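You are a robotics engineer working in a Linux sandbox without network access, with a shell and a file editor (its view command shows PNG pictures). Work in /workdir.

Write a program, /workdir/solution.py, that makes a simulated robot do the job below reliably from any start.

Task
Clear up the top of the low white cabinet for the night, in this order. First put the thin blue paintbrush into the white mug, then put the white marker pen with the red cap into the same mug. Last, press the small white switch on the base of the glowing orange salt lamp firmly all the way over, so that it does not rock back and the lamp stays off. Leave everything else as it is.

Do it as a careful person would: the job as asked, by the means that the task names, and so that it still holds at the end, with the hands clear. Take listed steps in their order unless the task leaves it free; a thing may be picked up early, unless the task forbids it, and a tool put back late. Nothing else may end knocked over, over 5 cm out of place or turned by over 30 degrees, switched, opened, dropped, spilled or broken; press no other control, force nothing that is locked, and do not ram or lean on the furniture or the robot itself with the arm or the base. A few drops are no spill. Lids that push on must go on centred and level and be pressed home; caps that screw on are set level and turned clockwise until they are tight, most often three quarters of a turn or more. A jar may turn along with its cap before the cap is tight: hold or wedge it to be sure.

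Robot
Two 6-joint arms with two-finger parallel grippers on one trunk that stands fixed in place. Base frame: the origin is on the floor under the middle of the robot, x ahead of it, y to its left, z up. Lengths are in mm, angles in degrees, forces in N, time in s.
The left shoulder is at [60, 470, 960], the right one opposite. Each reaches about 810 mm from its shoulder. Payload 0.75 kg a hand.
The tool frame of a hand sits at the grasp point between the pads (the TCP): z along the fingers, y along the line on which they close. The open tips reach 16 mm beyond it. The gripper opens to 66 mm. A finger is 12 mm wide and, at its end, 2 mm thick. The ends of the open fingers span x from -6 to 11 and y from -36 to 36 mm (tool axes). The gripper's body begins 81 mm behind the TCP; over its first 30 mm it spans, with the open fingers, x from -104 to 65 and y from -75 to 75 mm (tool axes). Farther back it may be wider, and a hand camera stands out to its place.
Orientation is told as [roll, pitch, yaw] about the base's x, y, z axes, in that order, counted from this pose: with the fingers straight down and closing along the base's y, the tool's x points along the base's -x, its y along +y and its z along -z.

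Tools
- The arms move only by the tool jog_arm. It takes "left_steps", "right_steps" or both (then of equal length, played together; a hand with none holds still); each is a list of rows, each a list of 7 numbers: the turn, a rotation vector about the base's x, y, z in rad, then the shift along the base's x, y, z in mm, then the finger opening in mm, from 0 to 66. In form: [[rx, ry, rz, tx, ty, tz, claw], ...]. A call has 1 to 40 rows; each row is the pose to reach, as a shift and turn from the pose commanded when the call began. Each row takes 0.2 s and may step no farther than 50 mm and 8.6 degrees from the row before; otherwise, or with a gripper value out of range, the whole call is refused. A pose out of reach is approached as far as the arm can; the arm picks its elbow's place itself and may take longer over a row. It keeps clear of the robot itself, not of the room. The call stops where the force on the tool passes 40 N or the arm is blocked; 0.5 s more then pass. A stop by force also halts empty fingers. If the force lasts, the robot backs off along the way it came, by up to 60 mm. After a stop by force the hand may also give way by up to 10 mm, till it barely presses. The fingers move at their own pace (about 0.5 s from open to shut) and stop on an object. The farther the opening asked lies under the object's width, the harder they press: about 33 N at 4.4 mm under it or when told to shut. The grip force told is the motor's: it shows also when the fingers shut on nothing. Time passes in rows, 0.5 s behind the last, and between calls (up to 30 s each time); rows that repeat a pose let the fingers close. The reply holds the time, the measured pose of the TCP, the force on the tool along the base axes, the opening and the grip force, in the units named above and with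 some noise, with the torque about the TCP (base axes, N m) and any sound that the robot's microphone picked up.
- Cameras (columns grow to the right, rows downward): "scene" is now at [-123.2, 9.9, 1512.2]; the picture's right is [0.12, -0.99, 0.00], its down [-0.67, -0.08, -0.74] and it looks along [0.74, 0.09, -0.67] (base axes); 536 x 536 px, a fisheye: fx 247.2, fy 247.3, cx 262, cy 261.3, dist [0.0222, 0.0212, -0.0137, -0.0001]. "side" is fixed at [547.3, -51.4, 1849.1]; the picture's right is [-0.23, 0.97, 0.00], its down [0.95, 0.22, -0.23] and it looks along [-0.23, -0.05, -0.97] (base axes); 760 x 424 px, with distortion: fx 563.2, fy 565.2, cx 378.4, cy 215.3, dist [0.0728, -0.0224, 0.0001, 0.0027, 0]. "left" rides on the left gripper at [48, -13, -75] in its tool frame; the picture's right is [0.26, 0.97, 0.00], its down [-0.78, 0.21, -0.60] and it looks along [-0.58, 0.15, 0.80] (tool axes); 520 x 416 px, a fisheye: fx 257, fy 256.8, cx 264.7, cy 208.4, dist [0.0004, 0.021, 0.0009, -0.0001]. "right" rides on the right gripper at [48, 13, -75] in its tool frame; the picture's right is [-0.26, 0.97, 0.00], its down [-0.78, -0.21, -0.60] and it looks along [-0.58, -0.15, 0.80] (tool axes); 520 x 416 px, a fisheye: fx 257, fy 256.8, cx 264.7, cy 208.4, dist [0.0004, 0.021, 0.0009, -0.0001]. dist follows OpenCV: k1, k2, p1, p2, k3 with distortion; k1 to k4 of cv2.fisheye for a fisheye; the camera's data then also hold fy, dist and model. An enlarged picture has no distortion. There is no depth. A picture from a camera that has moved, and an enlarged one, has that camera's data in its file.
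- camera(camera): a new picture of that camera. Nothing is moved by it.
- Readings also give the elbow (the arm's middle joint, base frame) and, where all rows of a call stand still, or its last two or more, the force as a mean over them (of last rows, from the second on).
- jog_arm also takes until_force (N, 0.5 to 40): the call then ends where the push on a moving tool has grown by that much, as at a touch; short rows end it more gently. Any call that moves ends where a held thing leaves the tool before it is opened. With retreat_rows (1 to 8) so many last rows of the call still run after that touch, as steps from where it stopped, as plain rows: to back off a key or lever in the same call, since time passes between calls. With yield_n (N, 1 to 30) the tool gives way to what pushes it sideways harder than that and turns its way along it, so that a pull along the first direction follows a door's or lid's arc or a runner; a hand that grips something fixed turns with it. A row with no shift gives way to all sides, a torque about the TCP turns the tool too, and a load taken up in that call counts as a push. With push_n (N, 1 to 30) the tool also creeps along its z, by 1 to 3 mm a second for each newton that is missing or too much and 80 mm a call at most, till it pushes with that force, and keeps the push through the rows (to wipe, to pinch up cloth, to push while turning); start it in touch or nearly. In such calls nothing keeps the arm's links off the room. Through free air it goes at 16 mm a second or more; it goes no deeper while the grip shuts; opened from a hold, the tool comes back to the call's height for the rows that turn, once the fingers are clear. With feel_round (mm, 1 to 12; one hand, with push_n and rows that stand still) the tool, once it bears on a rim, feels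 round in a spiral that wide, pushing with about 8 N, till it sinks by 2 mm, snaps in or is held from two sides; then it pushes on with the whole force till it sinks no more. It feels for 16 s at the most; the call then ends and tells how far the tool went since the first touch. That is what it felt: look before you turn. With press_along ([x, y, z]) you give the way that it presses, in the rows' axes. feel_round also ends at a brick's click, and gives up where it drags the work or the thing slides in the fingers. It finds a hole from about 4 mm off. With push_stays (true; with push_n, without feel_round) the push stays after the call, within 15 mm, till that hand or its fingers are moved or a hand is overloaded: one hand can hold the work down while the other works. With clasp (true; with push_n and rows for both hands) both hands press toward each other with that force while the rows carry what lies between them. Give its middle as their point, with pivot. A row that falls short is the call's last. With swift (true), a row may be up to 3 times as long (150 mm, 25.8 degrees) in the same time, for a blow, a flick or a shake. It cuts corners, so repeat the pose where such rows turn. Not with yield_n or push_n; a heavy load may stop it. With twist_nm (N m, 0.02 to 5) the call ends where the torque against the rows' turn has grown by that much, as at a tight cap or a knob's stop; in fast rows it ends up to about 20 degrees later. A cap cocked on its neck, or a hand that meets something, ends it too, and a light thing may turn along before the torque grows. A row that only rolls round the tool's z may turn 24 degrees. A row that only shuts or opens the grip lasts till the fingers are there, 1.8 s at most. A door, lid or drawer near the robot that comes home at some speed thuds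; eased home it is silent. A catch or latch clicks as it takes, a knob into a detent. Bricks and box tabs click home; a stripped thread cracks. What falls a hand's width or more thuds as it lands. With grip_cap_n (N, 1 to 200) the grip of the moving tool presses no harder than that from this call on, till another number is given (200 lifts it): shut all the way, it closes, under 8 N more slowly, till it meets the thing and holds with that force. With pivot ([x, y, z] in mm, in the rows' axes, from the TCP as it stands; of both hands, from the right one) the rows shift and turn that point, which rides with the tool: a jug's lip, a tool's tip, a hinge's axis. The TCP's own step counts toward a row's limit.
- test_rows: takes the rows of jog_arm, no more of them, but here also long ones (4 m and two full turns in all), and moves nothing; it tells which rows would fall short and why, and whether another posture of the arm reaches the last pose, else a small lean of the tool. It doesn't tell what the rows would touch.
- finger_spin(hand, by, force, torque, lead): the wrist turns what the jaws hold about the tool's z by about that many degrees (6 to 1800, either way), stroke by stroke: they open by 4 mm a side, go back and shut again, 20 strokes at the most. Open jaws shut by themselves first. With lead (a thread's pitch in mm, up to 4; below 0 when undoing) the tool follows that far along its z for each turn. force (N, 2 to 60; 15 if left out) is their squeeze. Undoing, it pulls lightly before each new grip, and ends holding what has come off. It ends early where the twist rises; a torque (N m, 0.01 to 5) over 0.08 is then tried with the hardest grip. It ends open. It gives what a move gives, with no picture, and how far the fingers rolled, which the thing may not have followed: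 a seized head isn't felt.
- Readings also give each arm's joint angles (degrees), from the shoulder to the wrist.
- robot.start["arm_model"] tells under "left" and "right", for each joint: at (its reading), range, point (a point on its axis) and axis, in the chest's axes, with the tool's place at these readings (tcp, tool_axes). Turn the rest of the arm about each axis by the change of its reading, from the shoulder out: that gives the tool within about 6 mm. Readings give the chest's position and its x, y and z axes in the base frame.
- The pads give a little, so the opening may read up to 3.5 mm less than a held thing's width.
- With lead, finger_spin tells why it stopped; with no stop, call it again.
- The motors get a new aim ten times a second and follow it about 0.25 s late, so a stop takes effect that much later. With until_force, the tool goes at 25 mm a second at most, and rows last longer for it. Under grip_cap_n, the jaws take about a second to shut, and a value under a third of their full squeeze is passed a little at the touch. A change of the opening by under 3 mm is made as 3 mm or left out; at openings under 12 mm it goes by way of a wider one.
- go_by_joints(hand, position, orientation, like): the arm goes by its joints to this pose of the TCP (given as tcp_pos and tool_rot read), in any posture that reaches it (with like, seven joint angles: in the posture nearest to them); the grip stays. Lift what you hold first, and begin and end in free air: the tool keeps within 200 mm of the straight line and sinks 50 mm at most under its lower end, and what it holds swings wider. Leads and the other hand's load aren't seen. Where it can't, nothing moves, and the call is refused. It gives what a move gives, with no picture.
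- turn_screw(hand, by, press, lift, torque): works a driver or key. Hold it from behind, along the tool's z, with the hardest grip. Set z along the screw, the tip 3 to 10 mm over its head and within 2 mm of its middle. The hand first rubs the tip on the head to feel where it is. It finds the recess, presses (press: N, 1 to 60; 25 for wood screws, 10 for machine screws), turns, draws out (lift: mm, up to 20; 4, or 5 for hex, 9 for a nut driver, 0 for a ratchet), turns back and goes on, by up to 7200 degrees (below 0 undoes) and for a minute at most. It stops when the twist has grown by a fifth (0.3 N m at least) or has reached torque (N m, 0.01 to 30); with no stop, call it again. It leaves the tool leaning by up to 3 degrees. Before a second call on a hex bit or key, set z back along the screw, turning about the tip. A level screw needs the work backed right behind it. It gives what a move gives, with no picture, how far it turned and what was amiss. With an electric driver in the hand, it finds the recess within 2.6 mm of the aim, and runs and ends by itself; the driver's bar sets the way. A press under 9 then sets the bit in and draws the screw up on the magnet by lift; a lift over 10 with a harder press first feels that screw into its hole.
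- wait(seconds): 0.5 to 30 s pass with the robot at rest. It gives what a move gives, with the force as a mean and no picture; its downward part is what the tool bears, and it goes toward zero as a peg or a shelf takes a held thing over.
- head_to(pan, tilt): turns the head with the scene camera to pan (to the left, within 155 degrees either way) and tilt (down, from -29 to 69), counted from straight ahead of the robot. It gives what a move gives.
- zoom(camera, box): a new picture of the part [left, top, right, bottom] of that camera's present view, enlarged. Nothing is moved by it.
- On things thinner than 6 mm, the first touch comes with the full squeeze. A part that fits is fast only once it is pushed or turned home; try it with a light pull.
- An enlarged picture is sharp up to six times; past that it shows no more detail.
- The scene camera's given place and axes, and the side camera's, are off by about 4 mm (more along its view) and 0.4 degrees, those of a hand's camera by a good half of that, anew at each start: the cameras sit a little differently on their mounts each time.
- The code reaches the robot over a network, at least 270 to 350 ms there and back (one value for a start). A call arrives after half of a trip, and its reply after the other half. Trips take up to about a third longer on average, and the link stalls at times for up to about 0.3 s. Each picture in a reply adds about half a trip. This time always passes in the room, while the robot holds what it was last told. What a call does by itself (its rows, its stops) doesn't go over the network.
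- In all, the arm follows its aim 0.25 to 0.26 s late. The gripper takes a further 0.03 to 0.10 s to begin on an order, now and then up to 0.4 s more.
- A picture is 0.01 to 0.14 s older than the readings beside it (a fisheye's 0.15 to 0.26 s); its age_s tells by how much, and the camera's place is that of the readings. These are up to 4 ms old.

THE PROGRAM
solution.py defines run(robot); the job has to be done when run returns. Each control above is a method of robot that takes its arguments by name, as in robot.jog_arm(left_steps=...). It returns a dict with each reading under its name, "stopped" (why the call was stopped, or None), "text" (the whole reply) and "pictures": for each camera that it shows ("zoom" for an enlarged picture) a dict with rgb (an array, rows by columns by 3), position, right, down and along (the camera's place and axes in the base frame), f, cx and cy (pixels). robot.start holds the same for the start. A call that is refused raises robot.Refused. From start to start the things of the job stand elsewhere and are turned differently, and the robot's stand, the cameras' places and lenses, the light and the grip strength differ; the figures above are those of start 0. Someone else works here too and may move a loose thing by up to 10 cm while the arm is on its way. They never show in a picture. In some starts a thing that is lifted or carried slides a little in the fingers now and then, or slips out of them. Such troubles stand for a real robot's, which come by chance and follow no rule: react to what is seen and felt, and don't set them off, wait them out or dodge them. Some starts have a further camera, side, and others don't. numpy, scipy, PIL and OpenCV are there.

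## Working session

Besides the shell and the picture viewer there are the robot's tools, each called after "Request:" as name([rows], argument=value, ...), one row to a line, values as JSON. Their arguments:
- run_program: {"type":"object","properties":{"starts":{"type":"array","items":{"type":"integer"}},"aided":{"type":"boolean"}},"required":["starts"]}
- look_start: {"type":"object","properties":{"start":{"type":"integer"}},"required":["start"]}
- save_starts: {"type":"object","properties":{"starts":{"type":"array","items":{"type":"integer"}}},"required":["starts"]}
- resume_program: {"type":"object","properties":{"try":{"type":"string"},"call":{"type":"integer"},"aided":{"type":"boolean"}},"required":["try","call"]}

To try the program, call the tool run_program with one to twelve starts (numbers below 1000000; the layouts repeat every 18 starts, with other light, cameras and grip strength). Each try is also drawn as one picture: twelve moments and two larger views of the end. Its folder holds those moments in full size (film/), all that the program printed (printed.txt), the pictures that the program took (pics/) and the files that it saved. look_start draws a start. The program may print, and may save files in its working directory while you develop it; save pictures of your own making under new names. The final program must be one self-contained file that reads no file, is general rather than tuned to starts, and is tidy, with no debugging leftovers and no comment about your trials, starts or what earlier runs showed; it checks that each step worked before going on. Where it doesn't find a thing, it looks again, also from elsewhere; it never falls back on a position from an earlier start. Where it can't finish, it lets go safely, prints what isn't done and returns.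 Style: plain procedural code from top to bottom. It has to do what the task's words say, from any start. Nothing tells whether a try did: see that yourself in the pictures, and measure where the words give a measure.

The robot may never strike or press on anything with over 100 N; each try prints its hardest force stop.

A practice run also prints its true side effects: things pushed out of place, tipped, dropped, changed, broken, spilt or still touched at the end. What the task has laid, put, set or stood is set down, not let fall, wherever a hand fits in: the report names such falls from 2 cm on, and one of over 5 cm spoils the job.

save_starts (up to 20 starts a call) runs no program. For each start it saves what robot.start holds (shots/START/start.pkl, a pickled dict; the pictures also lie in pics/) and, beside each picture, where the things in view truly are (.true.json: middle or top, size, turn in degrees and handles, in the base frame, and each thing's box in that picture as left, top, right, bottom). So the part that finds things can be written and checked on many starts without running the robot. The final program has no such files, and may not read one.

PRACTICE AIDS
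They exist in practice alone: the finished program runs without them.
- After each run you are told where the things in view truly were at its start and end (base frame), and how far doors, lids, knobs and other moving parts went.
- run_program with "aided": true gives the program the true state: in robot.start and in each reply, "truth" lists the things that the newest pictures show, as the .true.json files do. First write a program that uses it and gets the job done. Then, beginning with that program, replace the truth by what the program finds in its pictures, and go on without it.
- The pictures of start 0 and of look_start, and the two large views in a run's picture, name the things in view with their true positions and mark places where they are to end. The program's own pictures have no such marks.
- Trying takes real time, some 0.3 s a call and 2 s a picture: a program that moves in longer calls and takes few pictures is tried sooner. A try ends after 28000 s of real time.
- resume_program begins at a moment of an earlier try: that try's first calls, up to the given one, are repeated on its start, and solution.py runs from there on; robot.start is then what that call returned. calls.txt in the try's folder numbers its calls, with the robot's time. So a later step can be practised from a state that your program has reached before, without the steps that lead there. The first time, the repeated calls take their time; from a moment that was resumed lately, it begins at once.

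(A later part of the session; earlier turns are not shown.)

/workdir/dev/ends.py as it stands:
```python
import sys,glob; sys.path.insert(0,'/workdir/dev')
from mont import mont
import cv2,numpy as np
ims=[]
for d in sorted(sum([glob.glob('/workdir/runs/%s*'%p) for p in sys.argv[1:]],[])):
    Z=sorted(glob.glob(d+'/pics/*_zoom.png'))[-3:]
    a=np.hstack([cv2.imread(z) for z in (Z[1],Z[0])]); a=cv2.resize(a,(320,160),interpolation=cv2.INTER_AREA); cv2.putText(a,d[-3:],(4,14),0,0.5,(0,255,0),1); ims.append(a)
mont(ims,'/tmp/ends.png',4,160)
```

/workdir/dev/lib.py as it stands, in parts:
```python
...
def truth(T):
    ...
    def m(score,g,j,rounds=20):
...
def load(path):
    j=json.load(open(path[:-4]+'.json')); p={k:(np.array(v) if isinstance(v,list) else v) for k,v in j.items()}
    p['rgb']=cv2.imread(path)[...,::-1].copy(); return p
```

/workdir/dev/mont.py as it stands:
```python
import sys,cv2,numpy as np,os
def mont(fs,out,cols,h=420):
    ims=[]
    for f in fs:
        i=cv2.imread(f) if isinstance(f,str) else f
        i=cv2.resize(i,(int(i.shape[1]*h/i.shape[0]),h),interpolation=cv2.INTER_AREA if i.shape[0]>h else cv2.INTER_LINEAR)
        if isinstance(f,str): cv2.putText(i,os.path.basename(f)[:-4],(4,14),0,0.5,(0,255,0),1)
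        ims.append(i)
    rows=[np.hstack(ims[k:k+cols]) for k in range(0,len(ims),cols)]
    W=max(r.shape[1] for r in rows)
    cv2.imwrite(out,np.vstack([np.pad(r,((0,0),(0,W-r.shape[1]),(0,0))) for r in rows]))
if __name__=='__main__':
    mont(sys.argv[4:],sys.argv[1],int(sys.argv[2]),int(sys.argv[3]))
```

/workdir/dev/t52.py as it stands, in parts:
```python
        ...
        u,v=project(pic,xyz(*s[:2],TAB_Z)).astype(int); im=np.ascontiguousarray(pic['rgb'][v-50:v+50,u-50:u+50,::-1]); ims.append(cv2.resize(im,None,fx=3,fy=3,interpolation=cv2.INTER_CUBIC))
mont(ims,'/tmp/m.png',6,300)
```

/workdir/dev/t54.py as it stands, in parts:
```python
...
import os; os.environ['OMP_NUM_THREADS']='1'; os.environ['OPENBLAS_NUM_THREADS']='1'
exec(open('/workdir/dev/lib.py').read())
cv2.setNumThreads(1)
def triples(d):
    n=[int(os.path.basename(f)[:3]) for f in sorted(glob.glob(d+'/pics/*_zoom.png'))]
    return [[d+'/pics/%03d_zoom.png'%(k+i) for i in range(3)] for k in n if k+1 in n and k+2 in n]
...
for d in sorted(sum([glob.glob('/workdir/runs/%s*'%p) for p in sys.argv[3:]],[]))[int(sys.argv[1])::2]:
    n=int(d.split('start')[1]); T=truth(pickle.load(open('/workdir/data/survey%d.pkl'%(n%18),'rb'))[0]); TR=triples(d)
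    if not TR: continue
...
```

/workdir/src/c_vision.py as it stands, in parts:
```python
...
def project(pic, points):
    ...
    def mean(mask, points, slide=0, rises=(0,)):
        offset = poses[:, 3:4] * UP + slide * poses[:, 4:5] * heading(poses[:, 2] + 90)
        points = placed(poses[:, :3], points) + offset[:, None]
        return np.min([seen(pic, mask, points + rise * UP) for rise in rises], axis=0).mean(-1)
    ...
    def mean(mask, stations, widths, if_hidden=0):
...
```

Request:
run_program(starts=[1094,1107,250,251,252,253,254,255,256,257,258,261])

```text
start 1094: the program ran to its end; ended at 297 s after 183 calls; force stops 0; side effects: none; picture: runs/054_start1094/film.png
truly, at the start (base frame, mm): art brush middle [430.0, 298.0, 745.0], turned 14.0 degrees; mug middle [464.0, -328.0, 787.0], turned 0.0 degrees; marker pen middle [453.0, -121.0, 749.0], turned -173.0 degrees; lamp switch middle [470.0, 25.0, 764.0], slid to 5.0 (shut -5.0, open 5.0); lid middle [640.0, -260.0, 950.0], turned 90.0 degrees; water bottle middle [640.0, -260.0, 846.0], turned 90.0 degrees; spray bottle middle [620.0, -380.0, 875.0], turned 150.0 degrees; salt lamp middle [539.0, 20.0, 840.0], turned 90.0 degrees
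truly, at the end (base frame, mm): art brush middle [475.0, -312.0, 840.0], turned 39.0 degrees; mug middle [464.0, -328.0, 787.0], turned 0.0 degrees; marker pen middle [442.0, -327.0, 814.0], turned 42.0 degrees; lamp switch middle [470.0, 15.0, 764.0], slid to -5.0 (shut -5.0, open 5.0)
truly, parts that move: lamp switch slides from -5 (shut) to 5 (open) mm: 5 at the start, -5 to 5 on the way, -5 at the end; left cabinet door turns from 0 (shut) to 105 (open) degrees: 0 at the start, 0 to 0 on the way, 0 at the end; right cabinet door turns from 0 (shut) to 105 (open) degrees: 0 at the start, 0 to 0 on the way, 0 at the end
Done: put the paintbrush into the mug.
Done: put the marker into the mug.
Done: switch the lamp off.

start 1107: the program ran to its end; ended at 370 s after 211 calls; force stops 1, the hardest at 40 N; side effects: none; picture: runs/054_start1107/film.png
truly, at the start (base frame, mm): art brush middle [272.0, 185.0, 745.0], turned -28.0 degrees; mug middle [732.0, -167.0, 787.0], turned 106.0 degrees; marker pen middle [561.0, -1.0, 749.0], turned 39.0 degrees; lamp switch middle [456.0, 138.0, 764.0], slid to 5.0 (shut -5.0, open 5.0); salt lamp middle [508.0, 183.0, 840.0], turned 135.0 degrees; salt lamp plug middle [479.0, 494.0, 860.0], turned -45.0 degrees; salt lamp cord middle [449.0, 390.0, 755.0]
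truly, at the end (base frame, mm): art brush middle [744.0, -146.0, 852.0], turned 72.0 degrees; mug middle [732.0, -167.0, 787.0], turned 106.0 degrees; marker pen middle [736.0, -195.0, 814.0], turned 31.0 degrees; lamp switch middle [465.0, 129.0, 764.0], slid to -5.0 (shut -5.0, open 5.0); salt lamp plug middle [479.0, 494.0, 860.0], turned -45.0 degrees; salt lamp cord middle [448.0, 390.0, 755.0]
truly, parts that move: lamp switch slides from -5 (shut) to 5 (open) mm: 5 at the start, -5 to 5 on the way, -5 at the end; left cabinet door turns from 0 (shut) to 105 (open) degrees: 0 at the start, 0 to 0 on the way, 0 at the end; right cabinet door turns from 0 (shut) to 105 (open) degrees: 0 at the start, 0 to 0 on the way, 0 at the end; spray bottle trigger turns from 0 (shut) to 20 (open) degrees: -0 at the start, -0 to -0 on the way, -0 at the end
Trying again: the brush lies otherwise than it seemed.
Done: put the paintbrush into the mug.
Done: put the marker into the mug.
Done: switch the lamp off.

start 250: the program ran to its end; ended at 292 s after 185 calls; force stops 0; side effects: none; picture: runs/054_start250/film.png
truly, at the start (base frame, mm): art brush middle [541.0, 268.0, 745.0], turned -82.0 degrees; mug middle [495.0, -386.0, 787.0], turned 85.0 degrees; marker pen middle [579.0, -163.0, 749.0], turned -179.0 degrees; lamp switch middle [570.0, -25.0, 764.0], slid to 5.0 (shut -5.0, open 5.0); lid middle [740.0, -310.0, 950.0], turned 90.0 degrees; salt lamp middle [639.0, -30.0, 840.0], turned 90.0 degrees; spray bottle trigger middle [752.0, -448.0, 965.0], turned to -0.0 degrees (shut 0.0, open 20.0); water bottle middle [740.0, -310.0, 846.0], turned 90.0 degrees; spray bottle middle [720.0, -430.0, 875.0], turned 150.0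 degrees
truly, at the end (base frame, mm): art brush middle [525.0, -414.0, 840.0], turned -13.0 degrees; mug middle [495.0, -386.0, 787.0], turned 85.0 degrees; marker pen middle [505.0, -394.0, 814.0], turned 45.0 degrees; lamp switch middle [570.0, -35.0, 764.0], slid to -5.0 (shut -5.0, open 5.0)
truly, parts that move: lamp switch slides from -5 (shut) to 5 (open) mm: 5 at the start, -5 to 5 on the way, -5 at the end; spray bottle trigger turns from 0 (shut) to 20 (open) degrees: -0 at the start, -0 to -0 on the way, -0 at the end; left cabinet door turns from 0 (shut) to 105 (open) degrees: 0 at the start, 0 to 0 on the way, 0 at the end; right cabinet door turns from 0 (shut) to 105 (open) degrees: 0 at the start, 0 to 0 on the way, 0 at the end
Done: put the paintbrush into the mug.
Done: put the marker into the mug.
Done: switch the lamp off.

start 251: the program ran to its end; ended at 296 s after 189 calls; force stops 1, the hardest at 40 N; side effects: none; picture: runs/054_start251/film.png
truly, at the start (base frame, mm): art brush middle [420.0, 53.0, 745.0], turned 96.0 degrees; mug middle [457.0, -366.0, 787.0], turned 51.0 degrees; marker pen middle [521.0, -176.0, 749.0], turned -12.0 degrees; lamp switch middle [470.0, 25.0, 764.0], slid to 5.0 (shut -5.0, open 5.0); salt lamp middle [538.0, 20.0, 840.0], turned 90.0 degrees; lid middle [640.0, -260.0, 950.0], turned 90.0 degrees; salt lamp cord middle [643.0, 209.0, 755.0]; water bottle middle [640.0, -260.0, 846.0], turned 90.0 degrees
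truly, at the end (base frame, mm): art brush middle [467.0, -354.0, 840.0], turned 62.0 degrees; mug middle [457.0, -366.0, 787.0], turned 51.0 degrees; marker pen middle [436.0, -380.0, 814.0], turned 44.0 degrees; lamp switch middle [470.0, 15.0, 764.0], slid to -5.0 (shut -5.0, open 5.0)
truly, parts that move: lamp switch slides from -5 (shut) to 5 (open) mm: 5 at the start, -5 to 5 on the way, -5 at the end; left cabinet door turns from 0 (shut) to 105 (open) degrees: 0 at the start, 0 to 0 on the way, 0 at the end; right cabinet door turns from 0 (shut) to 105 (open) degrees: 0 at the start, 0 to 0 on the way, 0 at the end
Done: put the paintbrush into the mug.
Done: put the marker into the mug.
Done: switch the lamp off.

start 252: the program ran to its end; ended at 297 s after 183 calls; force stops 0; side effects: none; picture: runs/054_start252/film.png
truly, at the start (base frame, mm): art brush middle [488.0, 260.0, 745.0], turned -61.0 degrees; mug middle [460.0, -401.0, 787.0], turned -22.0 degrees; marker pen middle [454.0, -117.0, 749.0], turned 166.0 degrees; lamp switch middle [470.0, 25.0, 764.0], slid to 5.0 (shut -5.0, open 5.0); lid middle [640.0, -260.0, 950.0], turned 90.0 degrees; salt lamp middle [539.0, 20.0, 840.0], turned 90.0 degrees; water bottle middle [640.0, -260.0, 846.0], turned 90.0 degrees; spray bottle middle [620.0, -380.0, 875.0], turned 150.0 degrees
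truly, at the end (base frame, mm): art brush middle [473.0, -378.0, 840.0], turned 16.0 degrees; mug middle [460.0, -401.0, 787.0], turned -22.0 degrees; marker pen middle [460.0, -396.0, 812.0], turned 17.0 degrees; lamp switch middle [470.0, 7.0, 764.0], slid to -5.0 (shut -5.0, open 5.0)
truly, parts that move: lamp switch slides from -5 (shut) to 5 (open) mm: 5 at the start, -5 to 5 on the way, -5 at the end; left cabinet door turns from 0 (shut) to 105 (open) degrees: 0 at the start, 0 to 0 on the way, 0 at the end; right cabinet door turns from 0 (shut) to 105 (open) degrees: 0 at the start, 0 to 0 on the way, 0 at the end
Done: put the paintbrush into the mug.
Done: put the marker into the mug.
Done: switch the lamp off.

start 253: the program ran to its end; ended at 296 s after 185 calls; force stops 0; side effects: none; picture: runs/054_start253/film.png
truly, at the start (base frame, mm): art brush middle [468.0, 324.0, 745.0], turned -105.0 degrees; mug middle [593.0, -187.0, 787.0], turned 147.0 degrees; marker pen middle [524.0, -43.0, 749.0], turned 99.0 degrees; lamp switch middle [570.0, 25.0, 764.0], slid to 5.0 (shut -5.0, open 5.0); salt lamp middle [639.0, 20.0, 840.0], turned 90.0 degrees; lid middle [740.0, -260.0, 950.0], turned 90.0 degrees
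truly, at the end (base frame, mm): art brush middle [641.0, -201.0, 840.0], turned -13.0 degrees; mug middle [593.0, -187.0, 787.0], turned 148.0 degrees; marker pen middle [621.0, -210.0, 812.0], turned -178.0 degrees; lamp switch middle [570.0, 15.0, 764.0], slid to -5.0 (shut -5.0, open 5.0)
truly, parts that move: lamp switch slides from -5 (shut) to 5 (open) mm: 5 at the start, -5 to 5 on the way, -5 at the end; left cabinet door turns from 0 (shut) to 105 (open) degrees: 0 at the start, 0 to 0 on the way, 0 at the end; right cabinet door turns from 0 (shut) to 105 (open) degrees: 0 at the start, 0 to 0 on the way, 0 at the end; spray bottle trigger turns from 0 (shut) to 20 (open) degrees: -0 at the start, -0 to -0 on the way, -0 at the end
Done: put the paintbrush into the mug.
Done: put the marker into the mug.
Done: switch the lamp off.

start 254: the program ran to its end; ended at 318 s after 195 calls; force stops 0; side effects: none; picture: runs/054_start254/film.png
truly, at the start (base frame, mm): art brush middle [611.0, 215.0, 745.0], turned 83.0 degrees; mug middle [597.0, -214.0, 787.0], turned 74.0 degrees; marker pen middle [514.0, -98.0, 749.0], turned -10.0 degrees; lamp switch middle [570.0, 25.0, 764.0], slid to 5.0 (shut -5.0, open 5.0); salt lamp middle [639.0, 20.0, 840.0], turned 90.0 degrees; lid middle [740.0, -260.0, 950.0], turned 90.0 degrees
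truly, at the end (base frame, mm): art brush middle [625.0, -233.0, 839.0], turned 0.0 degrees; mug middle [597.0, -214.0, 787.0], turned 74.0 degrees; marker pen middle [600.0, -216.0, 814.0], turned 51.0 degrees; lamp switch middle [570.0, 15.0, 764.0], slid to -5.0 (shut -5.0, open 5.0)
truly, parts that move: lamp switch slides from -5 (shut) to 5 (open) mm: 5 at the start, -5 to 5 on the way, -5 at the end; left cabinet door turns from 0 (shut) to 105 (open) degrees: 0 at the start, 0 to 0 on the way, 0 at the end; spray bottle trigger turns from 0 (shut) to 20 (open) degrees: -0 at the start, -0 to -0 on the way, -0 at the end; right cabinet door turns from 0 (shut) to 105 (open) degrees: 0 at the start, 0 to 0 on the way, 0 at the end
Done: put the paintbrush into the mug.
Done: put the marker into the mug.
Done: switch the lamp off.

start 255: the program ran to its end; ended at 346 s after 218 calls; force stops 0; side effects: none; picture: runs/054_start255/film.png
truly, at the start (base frame, mm): art brush middle [324.0, 152.0, 745.0], turned 97.0 degrees; mug middle [344.0, -378.0, 787.0], turned -156.0 degrees; marker pen middle [381.0, -214.0, 749.0], turned 17.0 degrees; lamp switch middle [420.0, -25.0, 764.0], slid to 5.0 (shut -5.0, open 5.0); salt lamp middle [489.0, -30.0, 840.0], turned 90.0 degrees; lid middle [590.0, -310.0, 950.0], turned 90.0 degrees; spray bottle trigger middle [602.0, -448.0, 965.0], turned to -0.0 degrees (shut 0.0, open 20.0); water bottle middle [590.0, -310.0, 846.0], turned 90.0 degrees
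truly, at the end (base frame, mm): art brush middle [368.0, -338.0, 840.0], turned 86.0 degrees; mug middle [344.0, -378.0, 787.0], turned -156.0 degrees; marker pen middle [353.0, -383.0, 814.0], turned -132.0 degrees; lamp switch middle [420.0, -37.0, 764.0], slid to -5.0 (shut -5.0, open 5.0); spray bottle trigger middle [602.0, -448.0, 965.0], turned to -0.0 degrees (shut 0.0, open 20.0); lid middle [590.0, -310.0, 950.0], turned 90.0 degrees; spray bottle middle [570.0, -430.0, 875.0], turned 150.0 degrees
truly, parts that move: lamp switch slides from -5 (shut) to 5 (open) mm: 5 at the start, -5 to 5 on the way, -5 at the end; spray bottle trigger turns from 0 (shut) to 20 (open) degrees: -0 at the start, -0 to -0 on the way, -0 at the end; left cabinet door turns from 0 (shut) to 105 (open) degrees: 0 at the start, 0 to 0 on the way, 0 at the end; right cabinet door turns from 0 (shut) to 105 (open) degrees: 0 at the start, 0 to 0 on the way, 0 at the end
Trying again: the right arm's move ended early (stopped in row 1 (right hand): the held thing left the tool; the commanded pose is now the measured one).
Done: put the paintbrush into the mug.
Done: put the marker into the mug.
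Done: switch the lamp off.

start 256: the program ran to its end; ended at 404 s after 236 calls; force stops 0; side effects: none; picture: runs/054_start256/film.png
truly, at the start (base frame, mm): art brush middle [484.0, 288.0, 745.0], turned 14.0 degrees; mug middle [434.0, -326.0, 787.0], turned -20.0 degrees; marker pen middle [475.0, -98.0, 749.0], turned 176.0 degrees; lamp switch middle [520.0, 25.0, 764.0], slid to 5.0 (shut -5.0, open 5.0); salt lamp middle [589.0, 20.0, 840.0], turned 90.0 degrees; lid middle [690.0, -260.0, 950.0], turned 90.0 degrees; water bottle middle [690.0, -260.0, 846.0], turned 90.0 degrees
truly, at the end (base frame, mm): art brush middle [421.0, -287.0, 840.0], turned 92.0 degrees; mug middle [434.0, -326.0, 787.0], turned -20.0 degrees; marker pen middle [411.0, -304.0, 813.0], turned 94.0 degrees; lamp switch middle [520.0, 15.0, 764.0], slid to -5.0 (shut -5.0, open 5.0)
truly, parts that move: lamp switch slides from -5 (shut) to 5 (open) mm: 5 at the start, -5 to 5 on the way, -5 at the end; left cabinet door turns from 0 (shut) to 105 (open) degrees: 0 at the start, 0 to 0 on the way, 0 at the end; right cabinet door turns from 0 (shut) to 105 (open) degrees: 0 at the start, 0 to 0 on the way, 0 at the end
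Trying again: the brush lies otherwise than it seemed.
Done: put the paintbrush into the mug.
Done: put the marker into the mug.
Done: switch the lamp off.

start 257: the program ran to its end; ended at 334 s after 207 calls; force stops 0; side effects: none; picture: runs/054_start257/film.png
truly, at the start (base frame, mm): art brush middle [513.0, 300.0, 745.0], turned -93.0 degrees; mug middle [552.0, -398.0, 787.0], turned 129.0 degrees; marker pen middle [522.0, -222.0, 749.0], turned 108.0 degrees; lamp switch middle [570.0, 25.0, 764.0], slid to 5.0 (shut -5.0, open 5.0); lid middle [740.0, -260.0, 950.0], turned 90.0 degrees; spray bottle middle [720.0, -380.0, 875.0], turned 150.0 degrees; water bottle middle [740.0, -260.0, 846.0], turned 90.0 degrees; salt lamp middle [639.0, 20.0, 840.0], turned 90.0 degrees
truly, at the end (base frame, mm): art brush middle [574.0, -380.0, 840.0], turned 83.0 degrees; mug middle [552.0, -398.0, 787.0], turned 129.0 degrees; marker pen middle [561.0, -422.0, 815.0], turned 19.0 degrees; lamp switch middle [570.0, 15.0, 764.0], slid to -5.0 (shut -5.0, open 5.0)
truly, parts that move: lamp switch slides from -5 (shut) to 5 (open) mm: 5 at the start, -5 to 5 on the way, -5 at the end; left cabinet door turns from 0 (shut) to 105 (open) degrees: 0 at the start, 0 to 0 on the way, 0 at the end; right cabinet door turns from 0 (shut) to 105 (open) degrees: 0 at the start, 0 to 0 on the way, 0 at the end
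Trying again: the brush lies otherwise than it seemed.
Done: put the paintbrush into the mug.
Done: put the marker into the mug.
Done: switch the lamp off.

start 258: the program ran to its end; ended at 389 s after 233 calls; force stops 0; side effects: none; picture: runs/054_start258/film.png
truly, at the start (base frame, mm): art brush middle [396.0, 272.0, 745.0], turned 71.0 degrees; mug middle [341.0, -430.0, 787.0], turned -159.0 degrees; marker pen middle [396.0, -188.0, 749.0], turned -145.0 degrees; lamp switch middle [420.0, -25.0, 764.0], slid to 5.0 (shut -5.0, open 5.0); lid middle [590.0, -310.0, 950.0], turned 90.0 degrees; salt lamp middle [489.0, -30.0, 840.0], turned 90.0 degrees; water bottle middle [590.0, -310.0, 846.0], turned 90.0 degrees; spray bottle middle [570.0, -430.0, 875.0], turned 150.0 degrees; salt lamp cord middle [593.0, 159.0, 755.0]; salt lamp plug middle [688.0, 210.0, 860.0], turned -90.0 degrees
truly, at the end (base frame, mm): art brush middle [380.0, -399.0, 840.0], turned 56.0 degrees; mug middle [341.0, -430.0, 787.0], turned -159.0 degrees; marker pen middle [363.0, -408.0, 813.0], turned 64.0 degrees; lamp switch middle [420.0, -35.0, 764.0], slid to -5.0 (shut -5.0, open 5.0); spray bottle trigger middle [602.0, -448.0, 965.0], turned to -0.0 degrees (shut 0.0, open 20.0); lid middle [590.0, -310.0, 950.0], turned 90.0 degrees; spray bottle middle [570.0, -430.0, 875.0], turned 150.0 degrees
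truly, parts that move: lamp switch slides from -5 (shut) to 5 (open) mm: 5 at the start, -5 to 5 on the way, -5 at the end; left cabinet door turns from 0 (shut) to 105 (open) degrees: 0 at the start, 0 to 0 on the way, 0 at the end; right cabinet door turns from 0 (shut) to 105 (open) degrees: 0 at the start, 0 to 0 on the way, 0 at the end; spray bottle trigger turns from 0 (shut) to 20 (open) degrees: -0 at the start, -0 to -0 on the way, -0 at the end
Trying again: the brush lies otherwise than it seemed.
Done: put the paintbrush into the mug.
Done: put the marker into the mug.
Done: switch the lamp off.

start 261: the program ran to its end; ended at 349 s after 212 calls; force stops 0; side effects: none; picture: runs/054_start261/film.png
truly, at the start (base frame, mm): art brush middle [272.0, 185.0, 745.0], turned -28.0 degrees; mug middle [732.0, -167.0, 787.0], turned 106.0 degrees; marker pen middle [561.0, -1.0, 749.0], turned 39.0 degrees; lamp switch middle [456.0, 138.0, 764.0], slid to 5.0 (shut -5.0, open 5.0); salt lamp middle [508.0, 183.0, 840.0], turned 135.0 degrees; salt lamp cord middle [449.0, 390.0, 755.0]; salt lamp plug middle [479.0, 494.0, 860.0], turned -45.0 degrees; lid middle [778.0, 57.0, 950.0], turned 135.0 degrees
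truly, at the end (base frame, mm): art brush middle [729.0, -146.0, 852.0], turned 84.0 degrees; mug middle [732.0, -167.0, 787.0], turned 106.0 degrees; marker pen middle [731.0, -195.0, 814.0], turned 31.0 degrees; lamp switch middle [463.0, 131.0, 764.0], slid to -5.0 (shut -5.0, open 5.0); salt lamp plug middle [479.0, 494.0, 860.0], turned -45.0 degrees; salt lamp cord middle [449.0, 390.0, 755.0]
truly, parts that move: lamp switch slides from -5 (shut) to 5 (open) mm: 5 at the start, -5 to 5 on the way, -5 at the end; left cabinet door turns from 0 (shut) to 105 (open) degrees: 0 at the start, 0 to 0 on the way, 0 at the end; right cabinet door turns from 0 (shut) to 105 (open) degrees: 0 at the start, 0 to 0 on the way, 0 at the end; spray bottle trigger turns from 0 (shut) to 20 (open) degrees: -0 at the start, -0 to -0 on the way, -0 at the end
Trying again: the brush lies otherwise than it seemed.
Done: put the paintbrush into the mug.
Done: put the marker into the mug.
Done: switch the lamp off.
```

```bash
cd /workdir; python3 dev/ends.py 054
```

```text
(no output)
```

View /tmp/ends.png

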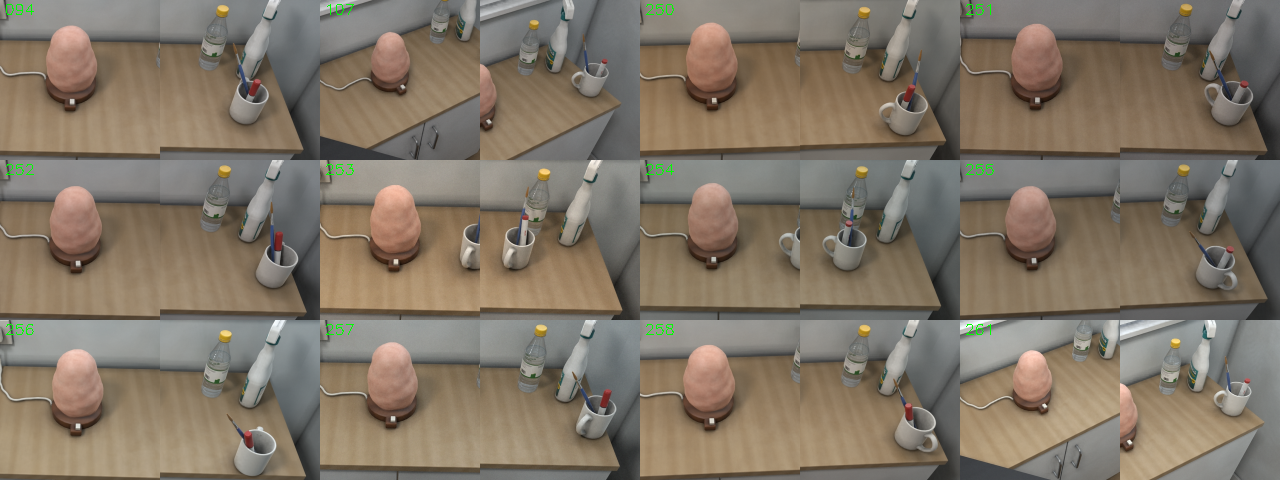

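```bash
cd /workdir; R=runs/054_start261; ls $R/film | tr '\n' ' '; ls $R/pics | grep "zoom.png" | tr '\n' ' '; cat > dev/t56.py <<'E'
exec(open('/workdir/dev/lib.py').read())
ims=[]
for d in sys.argv[1:]:
    n=int(d.split('start')[1]); T=truth(pickle.load(open('/workdir/data/survey%d.pkl'%(n%18),'rb'))[0]); row=[]
    for f in sorted(glob.glob(d+'/pics/*_zoom.png')):
        p=load(f); a=project(p,T['mug']+np.array([[0,0,-110],[0,0,130]])); u,v=a.mean(0).astype(int); r=int(abs(a[0,1]-a[1,1])*.62); h,w=p['rgb'].shape[:2]
        if 40<u<w-40 and 40<v<h-40:
            im=cv2.getRectSubPix(p['rgb'][...,::-1].copy(),(2*r,2*r),(float(u),float(v))); im=cv2.resize(im,(300,300),interpolation=cv2.INTER_CUBIC); cv2.putText(im,'%d %s'%(n,os.path.basename(f)[:3]),(4,14),0,0.5,(0,255,0),1); row.append(im)
    ims+=row[-6:]
mont(ims,'/tmp/m.png',6,300)
E
python3 dev/t56.py $R runs/053_start1089; grep -n "RODS = " -A12 src/a_head.py; grep -n "MUG_" src/a_head.py; sed -n '/^def stand_in_mug/,/^def push_switch/p' src/h_*.py
```

```text
00_0s.png 01_26s.png 02_40s.png 03_70s.png 04_91s.png 05_109s.png 06_146s.png 07_177s.png 08_212s.png 09_269s.png 10_299s.png 11_349s.png 008_zoom.png 009_zoom.png 010_zoom.png 020_zoom.png 021_zoom.png 022_zoom.png 071_zoom.png 072_zoom.png 073_zoom.png 102_zoom.png 107_zoom.png 139_zoom.png 146_zoom.png 147_zoom.png 148_zoom.png 174_zoom.png 200_zoom.png 207_zoom.png 208_zoom.png 209_zoom.png 242_zoom.png 243_zoom.png 244_zoom.png 17:RODS = {
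18-    "brush": {"length": 225.0, "radius": 4.7, "colour": "blue",
19-              "parts": [(4, 164, "blue"), (168, 195, "pale")], "glimpse": 0.22,
20-              "shape": ([0, 60, 120, 165, 225], [1.5, 3.6, 4.7, 3.6, 3.0]),
21-              "opening": 26.0, "lean": 22.0, "grip_from_top": 76.0, "lower_ends": [-1], "top-heavy": 0.4},
22-    "marker": {"length": 135.0, "radius": 9.0, "colour": "red",
23-               "parts": [(1, 8, "red"), (12, 82, "pale"), (90, 134, "red")], "glimpse": 0.35,
24-               "shape": ([0, 84, 90, 135], [8.0, 8.0, 9.0, 8.5]),
25-               "opening": 38.0, "lean": 8.0, "grip_from_top": 22.0, "lower_ends": [-1, 1], "top-heavy": 0.0},
26-}
27-
28-# The robot.
29-SIDE = {"left": -1, "right": 1}
14:MUG_OUTER, MUG_INNER, MUG_FLOOR, MUG_RIM = 39.0, 35.0, 747.0, 835.0
43:HOVER, LIFT, MUG_GAP, SEEN_LENGTH, DEPTH_DOUBT, TRAVEL_ROOM = 60.0, 40.0, 32.0, 65.0, 11.0, 20.0
def stand_in_mug(robot, world, end):
    """Set the held rod on the mug's floor, and let go once it is felt and seen to be inside."""
    held, way, higher = world["held"], None, 0.0
    hand, kind = held["hand"], held["kind"]
    for _ in range(3):
        way = line_up(robot, world, end, way, higher)
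        planned_over, planned_inside, _ = mug_poses(world, kind, held["hold"], end, way)
        over, axes = pose_of(world, hand)
        height = sink(robot, world, hand, over + planned_inside - planned_over, 22)
        pic, mug = mug_view(robot, world)
        REPORT("in mug", round(height, 1), mug)
        moved = mug is not None and np.linalg.norm(mug - world["mug"]) > 20
        if height < 25 and not moved and not shows_before_mug(pic, kind, world["mug"]):
            world["rods"][kind] = carried(held["hold"], *pose_of(world, hand))
            world["put in"].add(kind)
            let_go(robot, world)
            return
        move_to(robot, world, hand, over, axes, 5)
        touched = MUG_RIM if height > 55 else MUG_FLOOR
        higher = np.clip(higher + touched - MUG_FLOOR - height, -25, 25)
    raise Trouble(f"the {kind} won't go into the mug")


def push_switch(robot, world):
```

View /tmp/m.png

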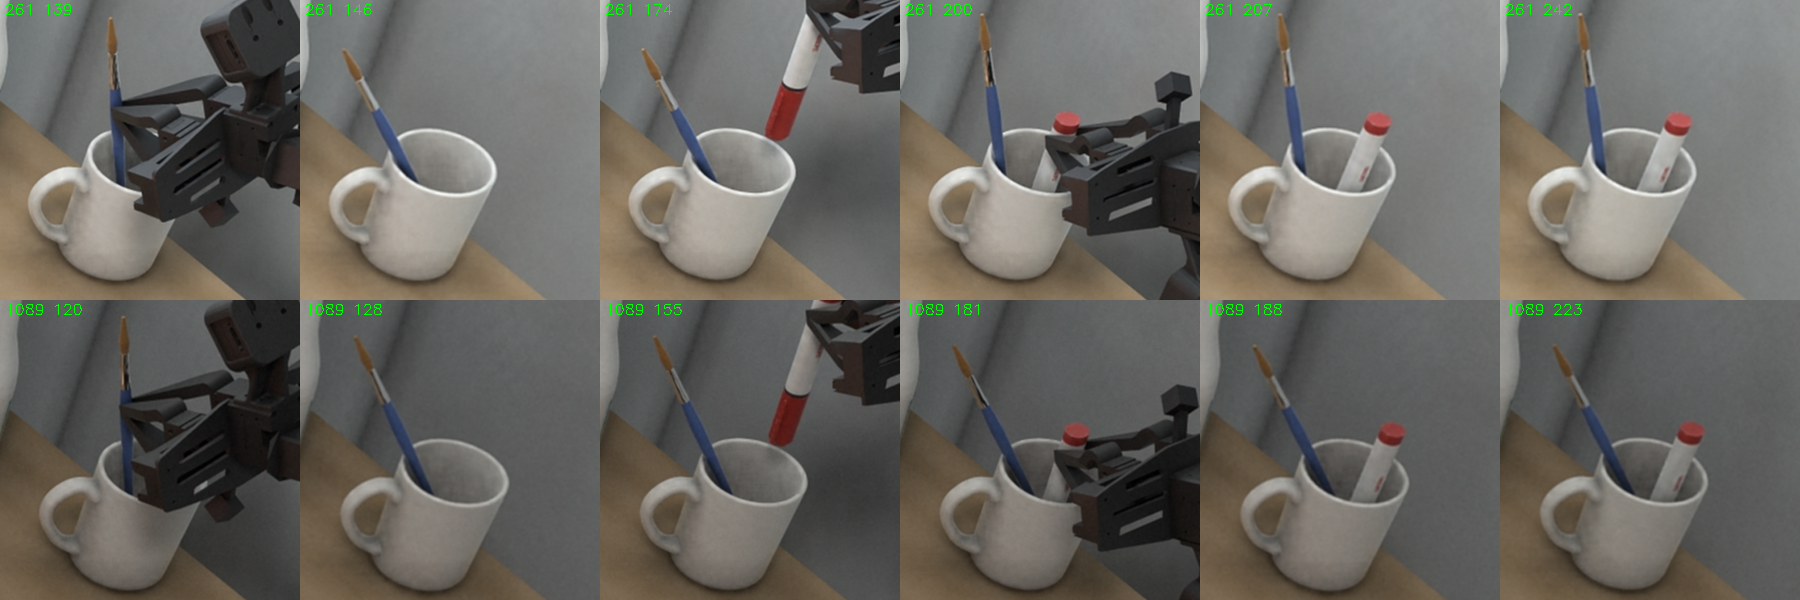

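```bash
cd /workdir; cmp solution.py final_v8.py && echo "solution == v8"; grep -n "REPORT\|MARK\|open(\|truth\|pickle\|imwrite\|imread\|import\|print(" solution.py; echo; grep -n "#" solution.py | grep -v "# -----" | cut -c1-150; sed -n 1,12p solution.py
```

```text
solution == v8
7:import cv2
8:import numpy as np
9:from scipy.spatial.transform import Rotation
1285:                print(f"Giving up: {trouble}.")
1287:            print(f"Trying again: {trouble}.")
1292:        print(f"The hands may not be clear: {trouble}.")
1294:        print(f"{'Done' if world['done'][name] else 'Not done'}: {words}.")

11:# The things.  A rod runs from its tail (handle end, end plug) to its head (bristles, cap).
28:# The robot.
39:# The work.
175:    wood = (abs(gb - rg / 2 - 0.145) < 0.08) & (light > shade) & (red < 250)      # as true in warm light as in cool
"""Put the paintbrush and then the marker into the mug, and switch the salt lamp off.

The head camera surveys the cabinet top, and the hand cameras guide the fingers.  A pen that no
single arm can take to the mug is first laid down where the other arm reaches it.
Lengths are in mm, angles in degrees, and places in the base frame unless said otherwise.
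"""
import cv2
import numpy as np
from scipy.spatial.transform import Rotation

# The things.  A rod runs from its tail (handle end, end plug) to its head (bristles, cap).
TOP_Z, TOP_HALF = 740.0, np.array([200.0, 455.0])
```

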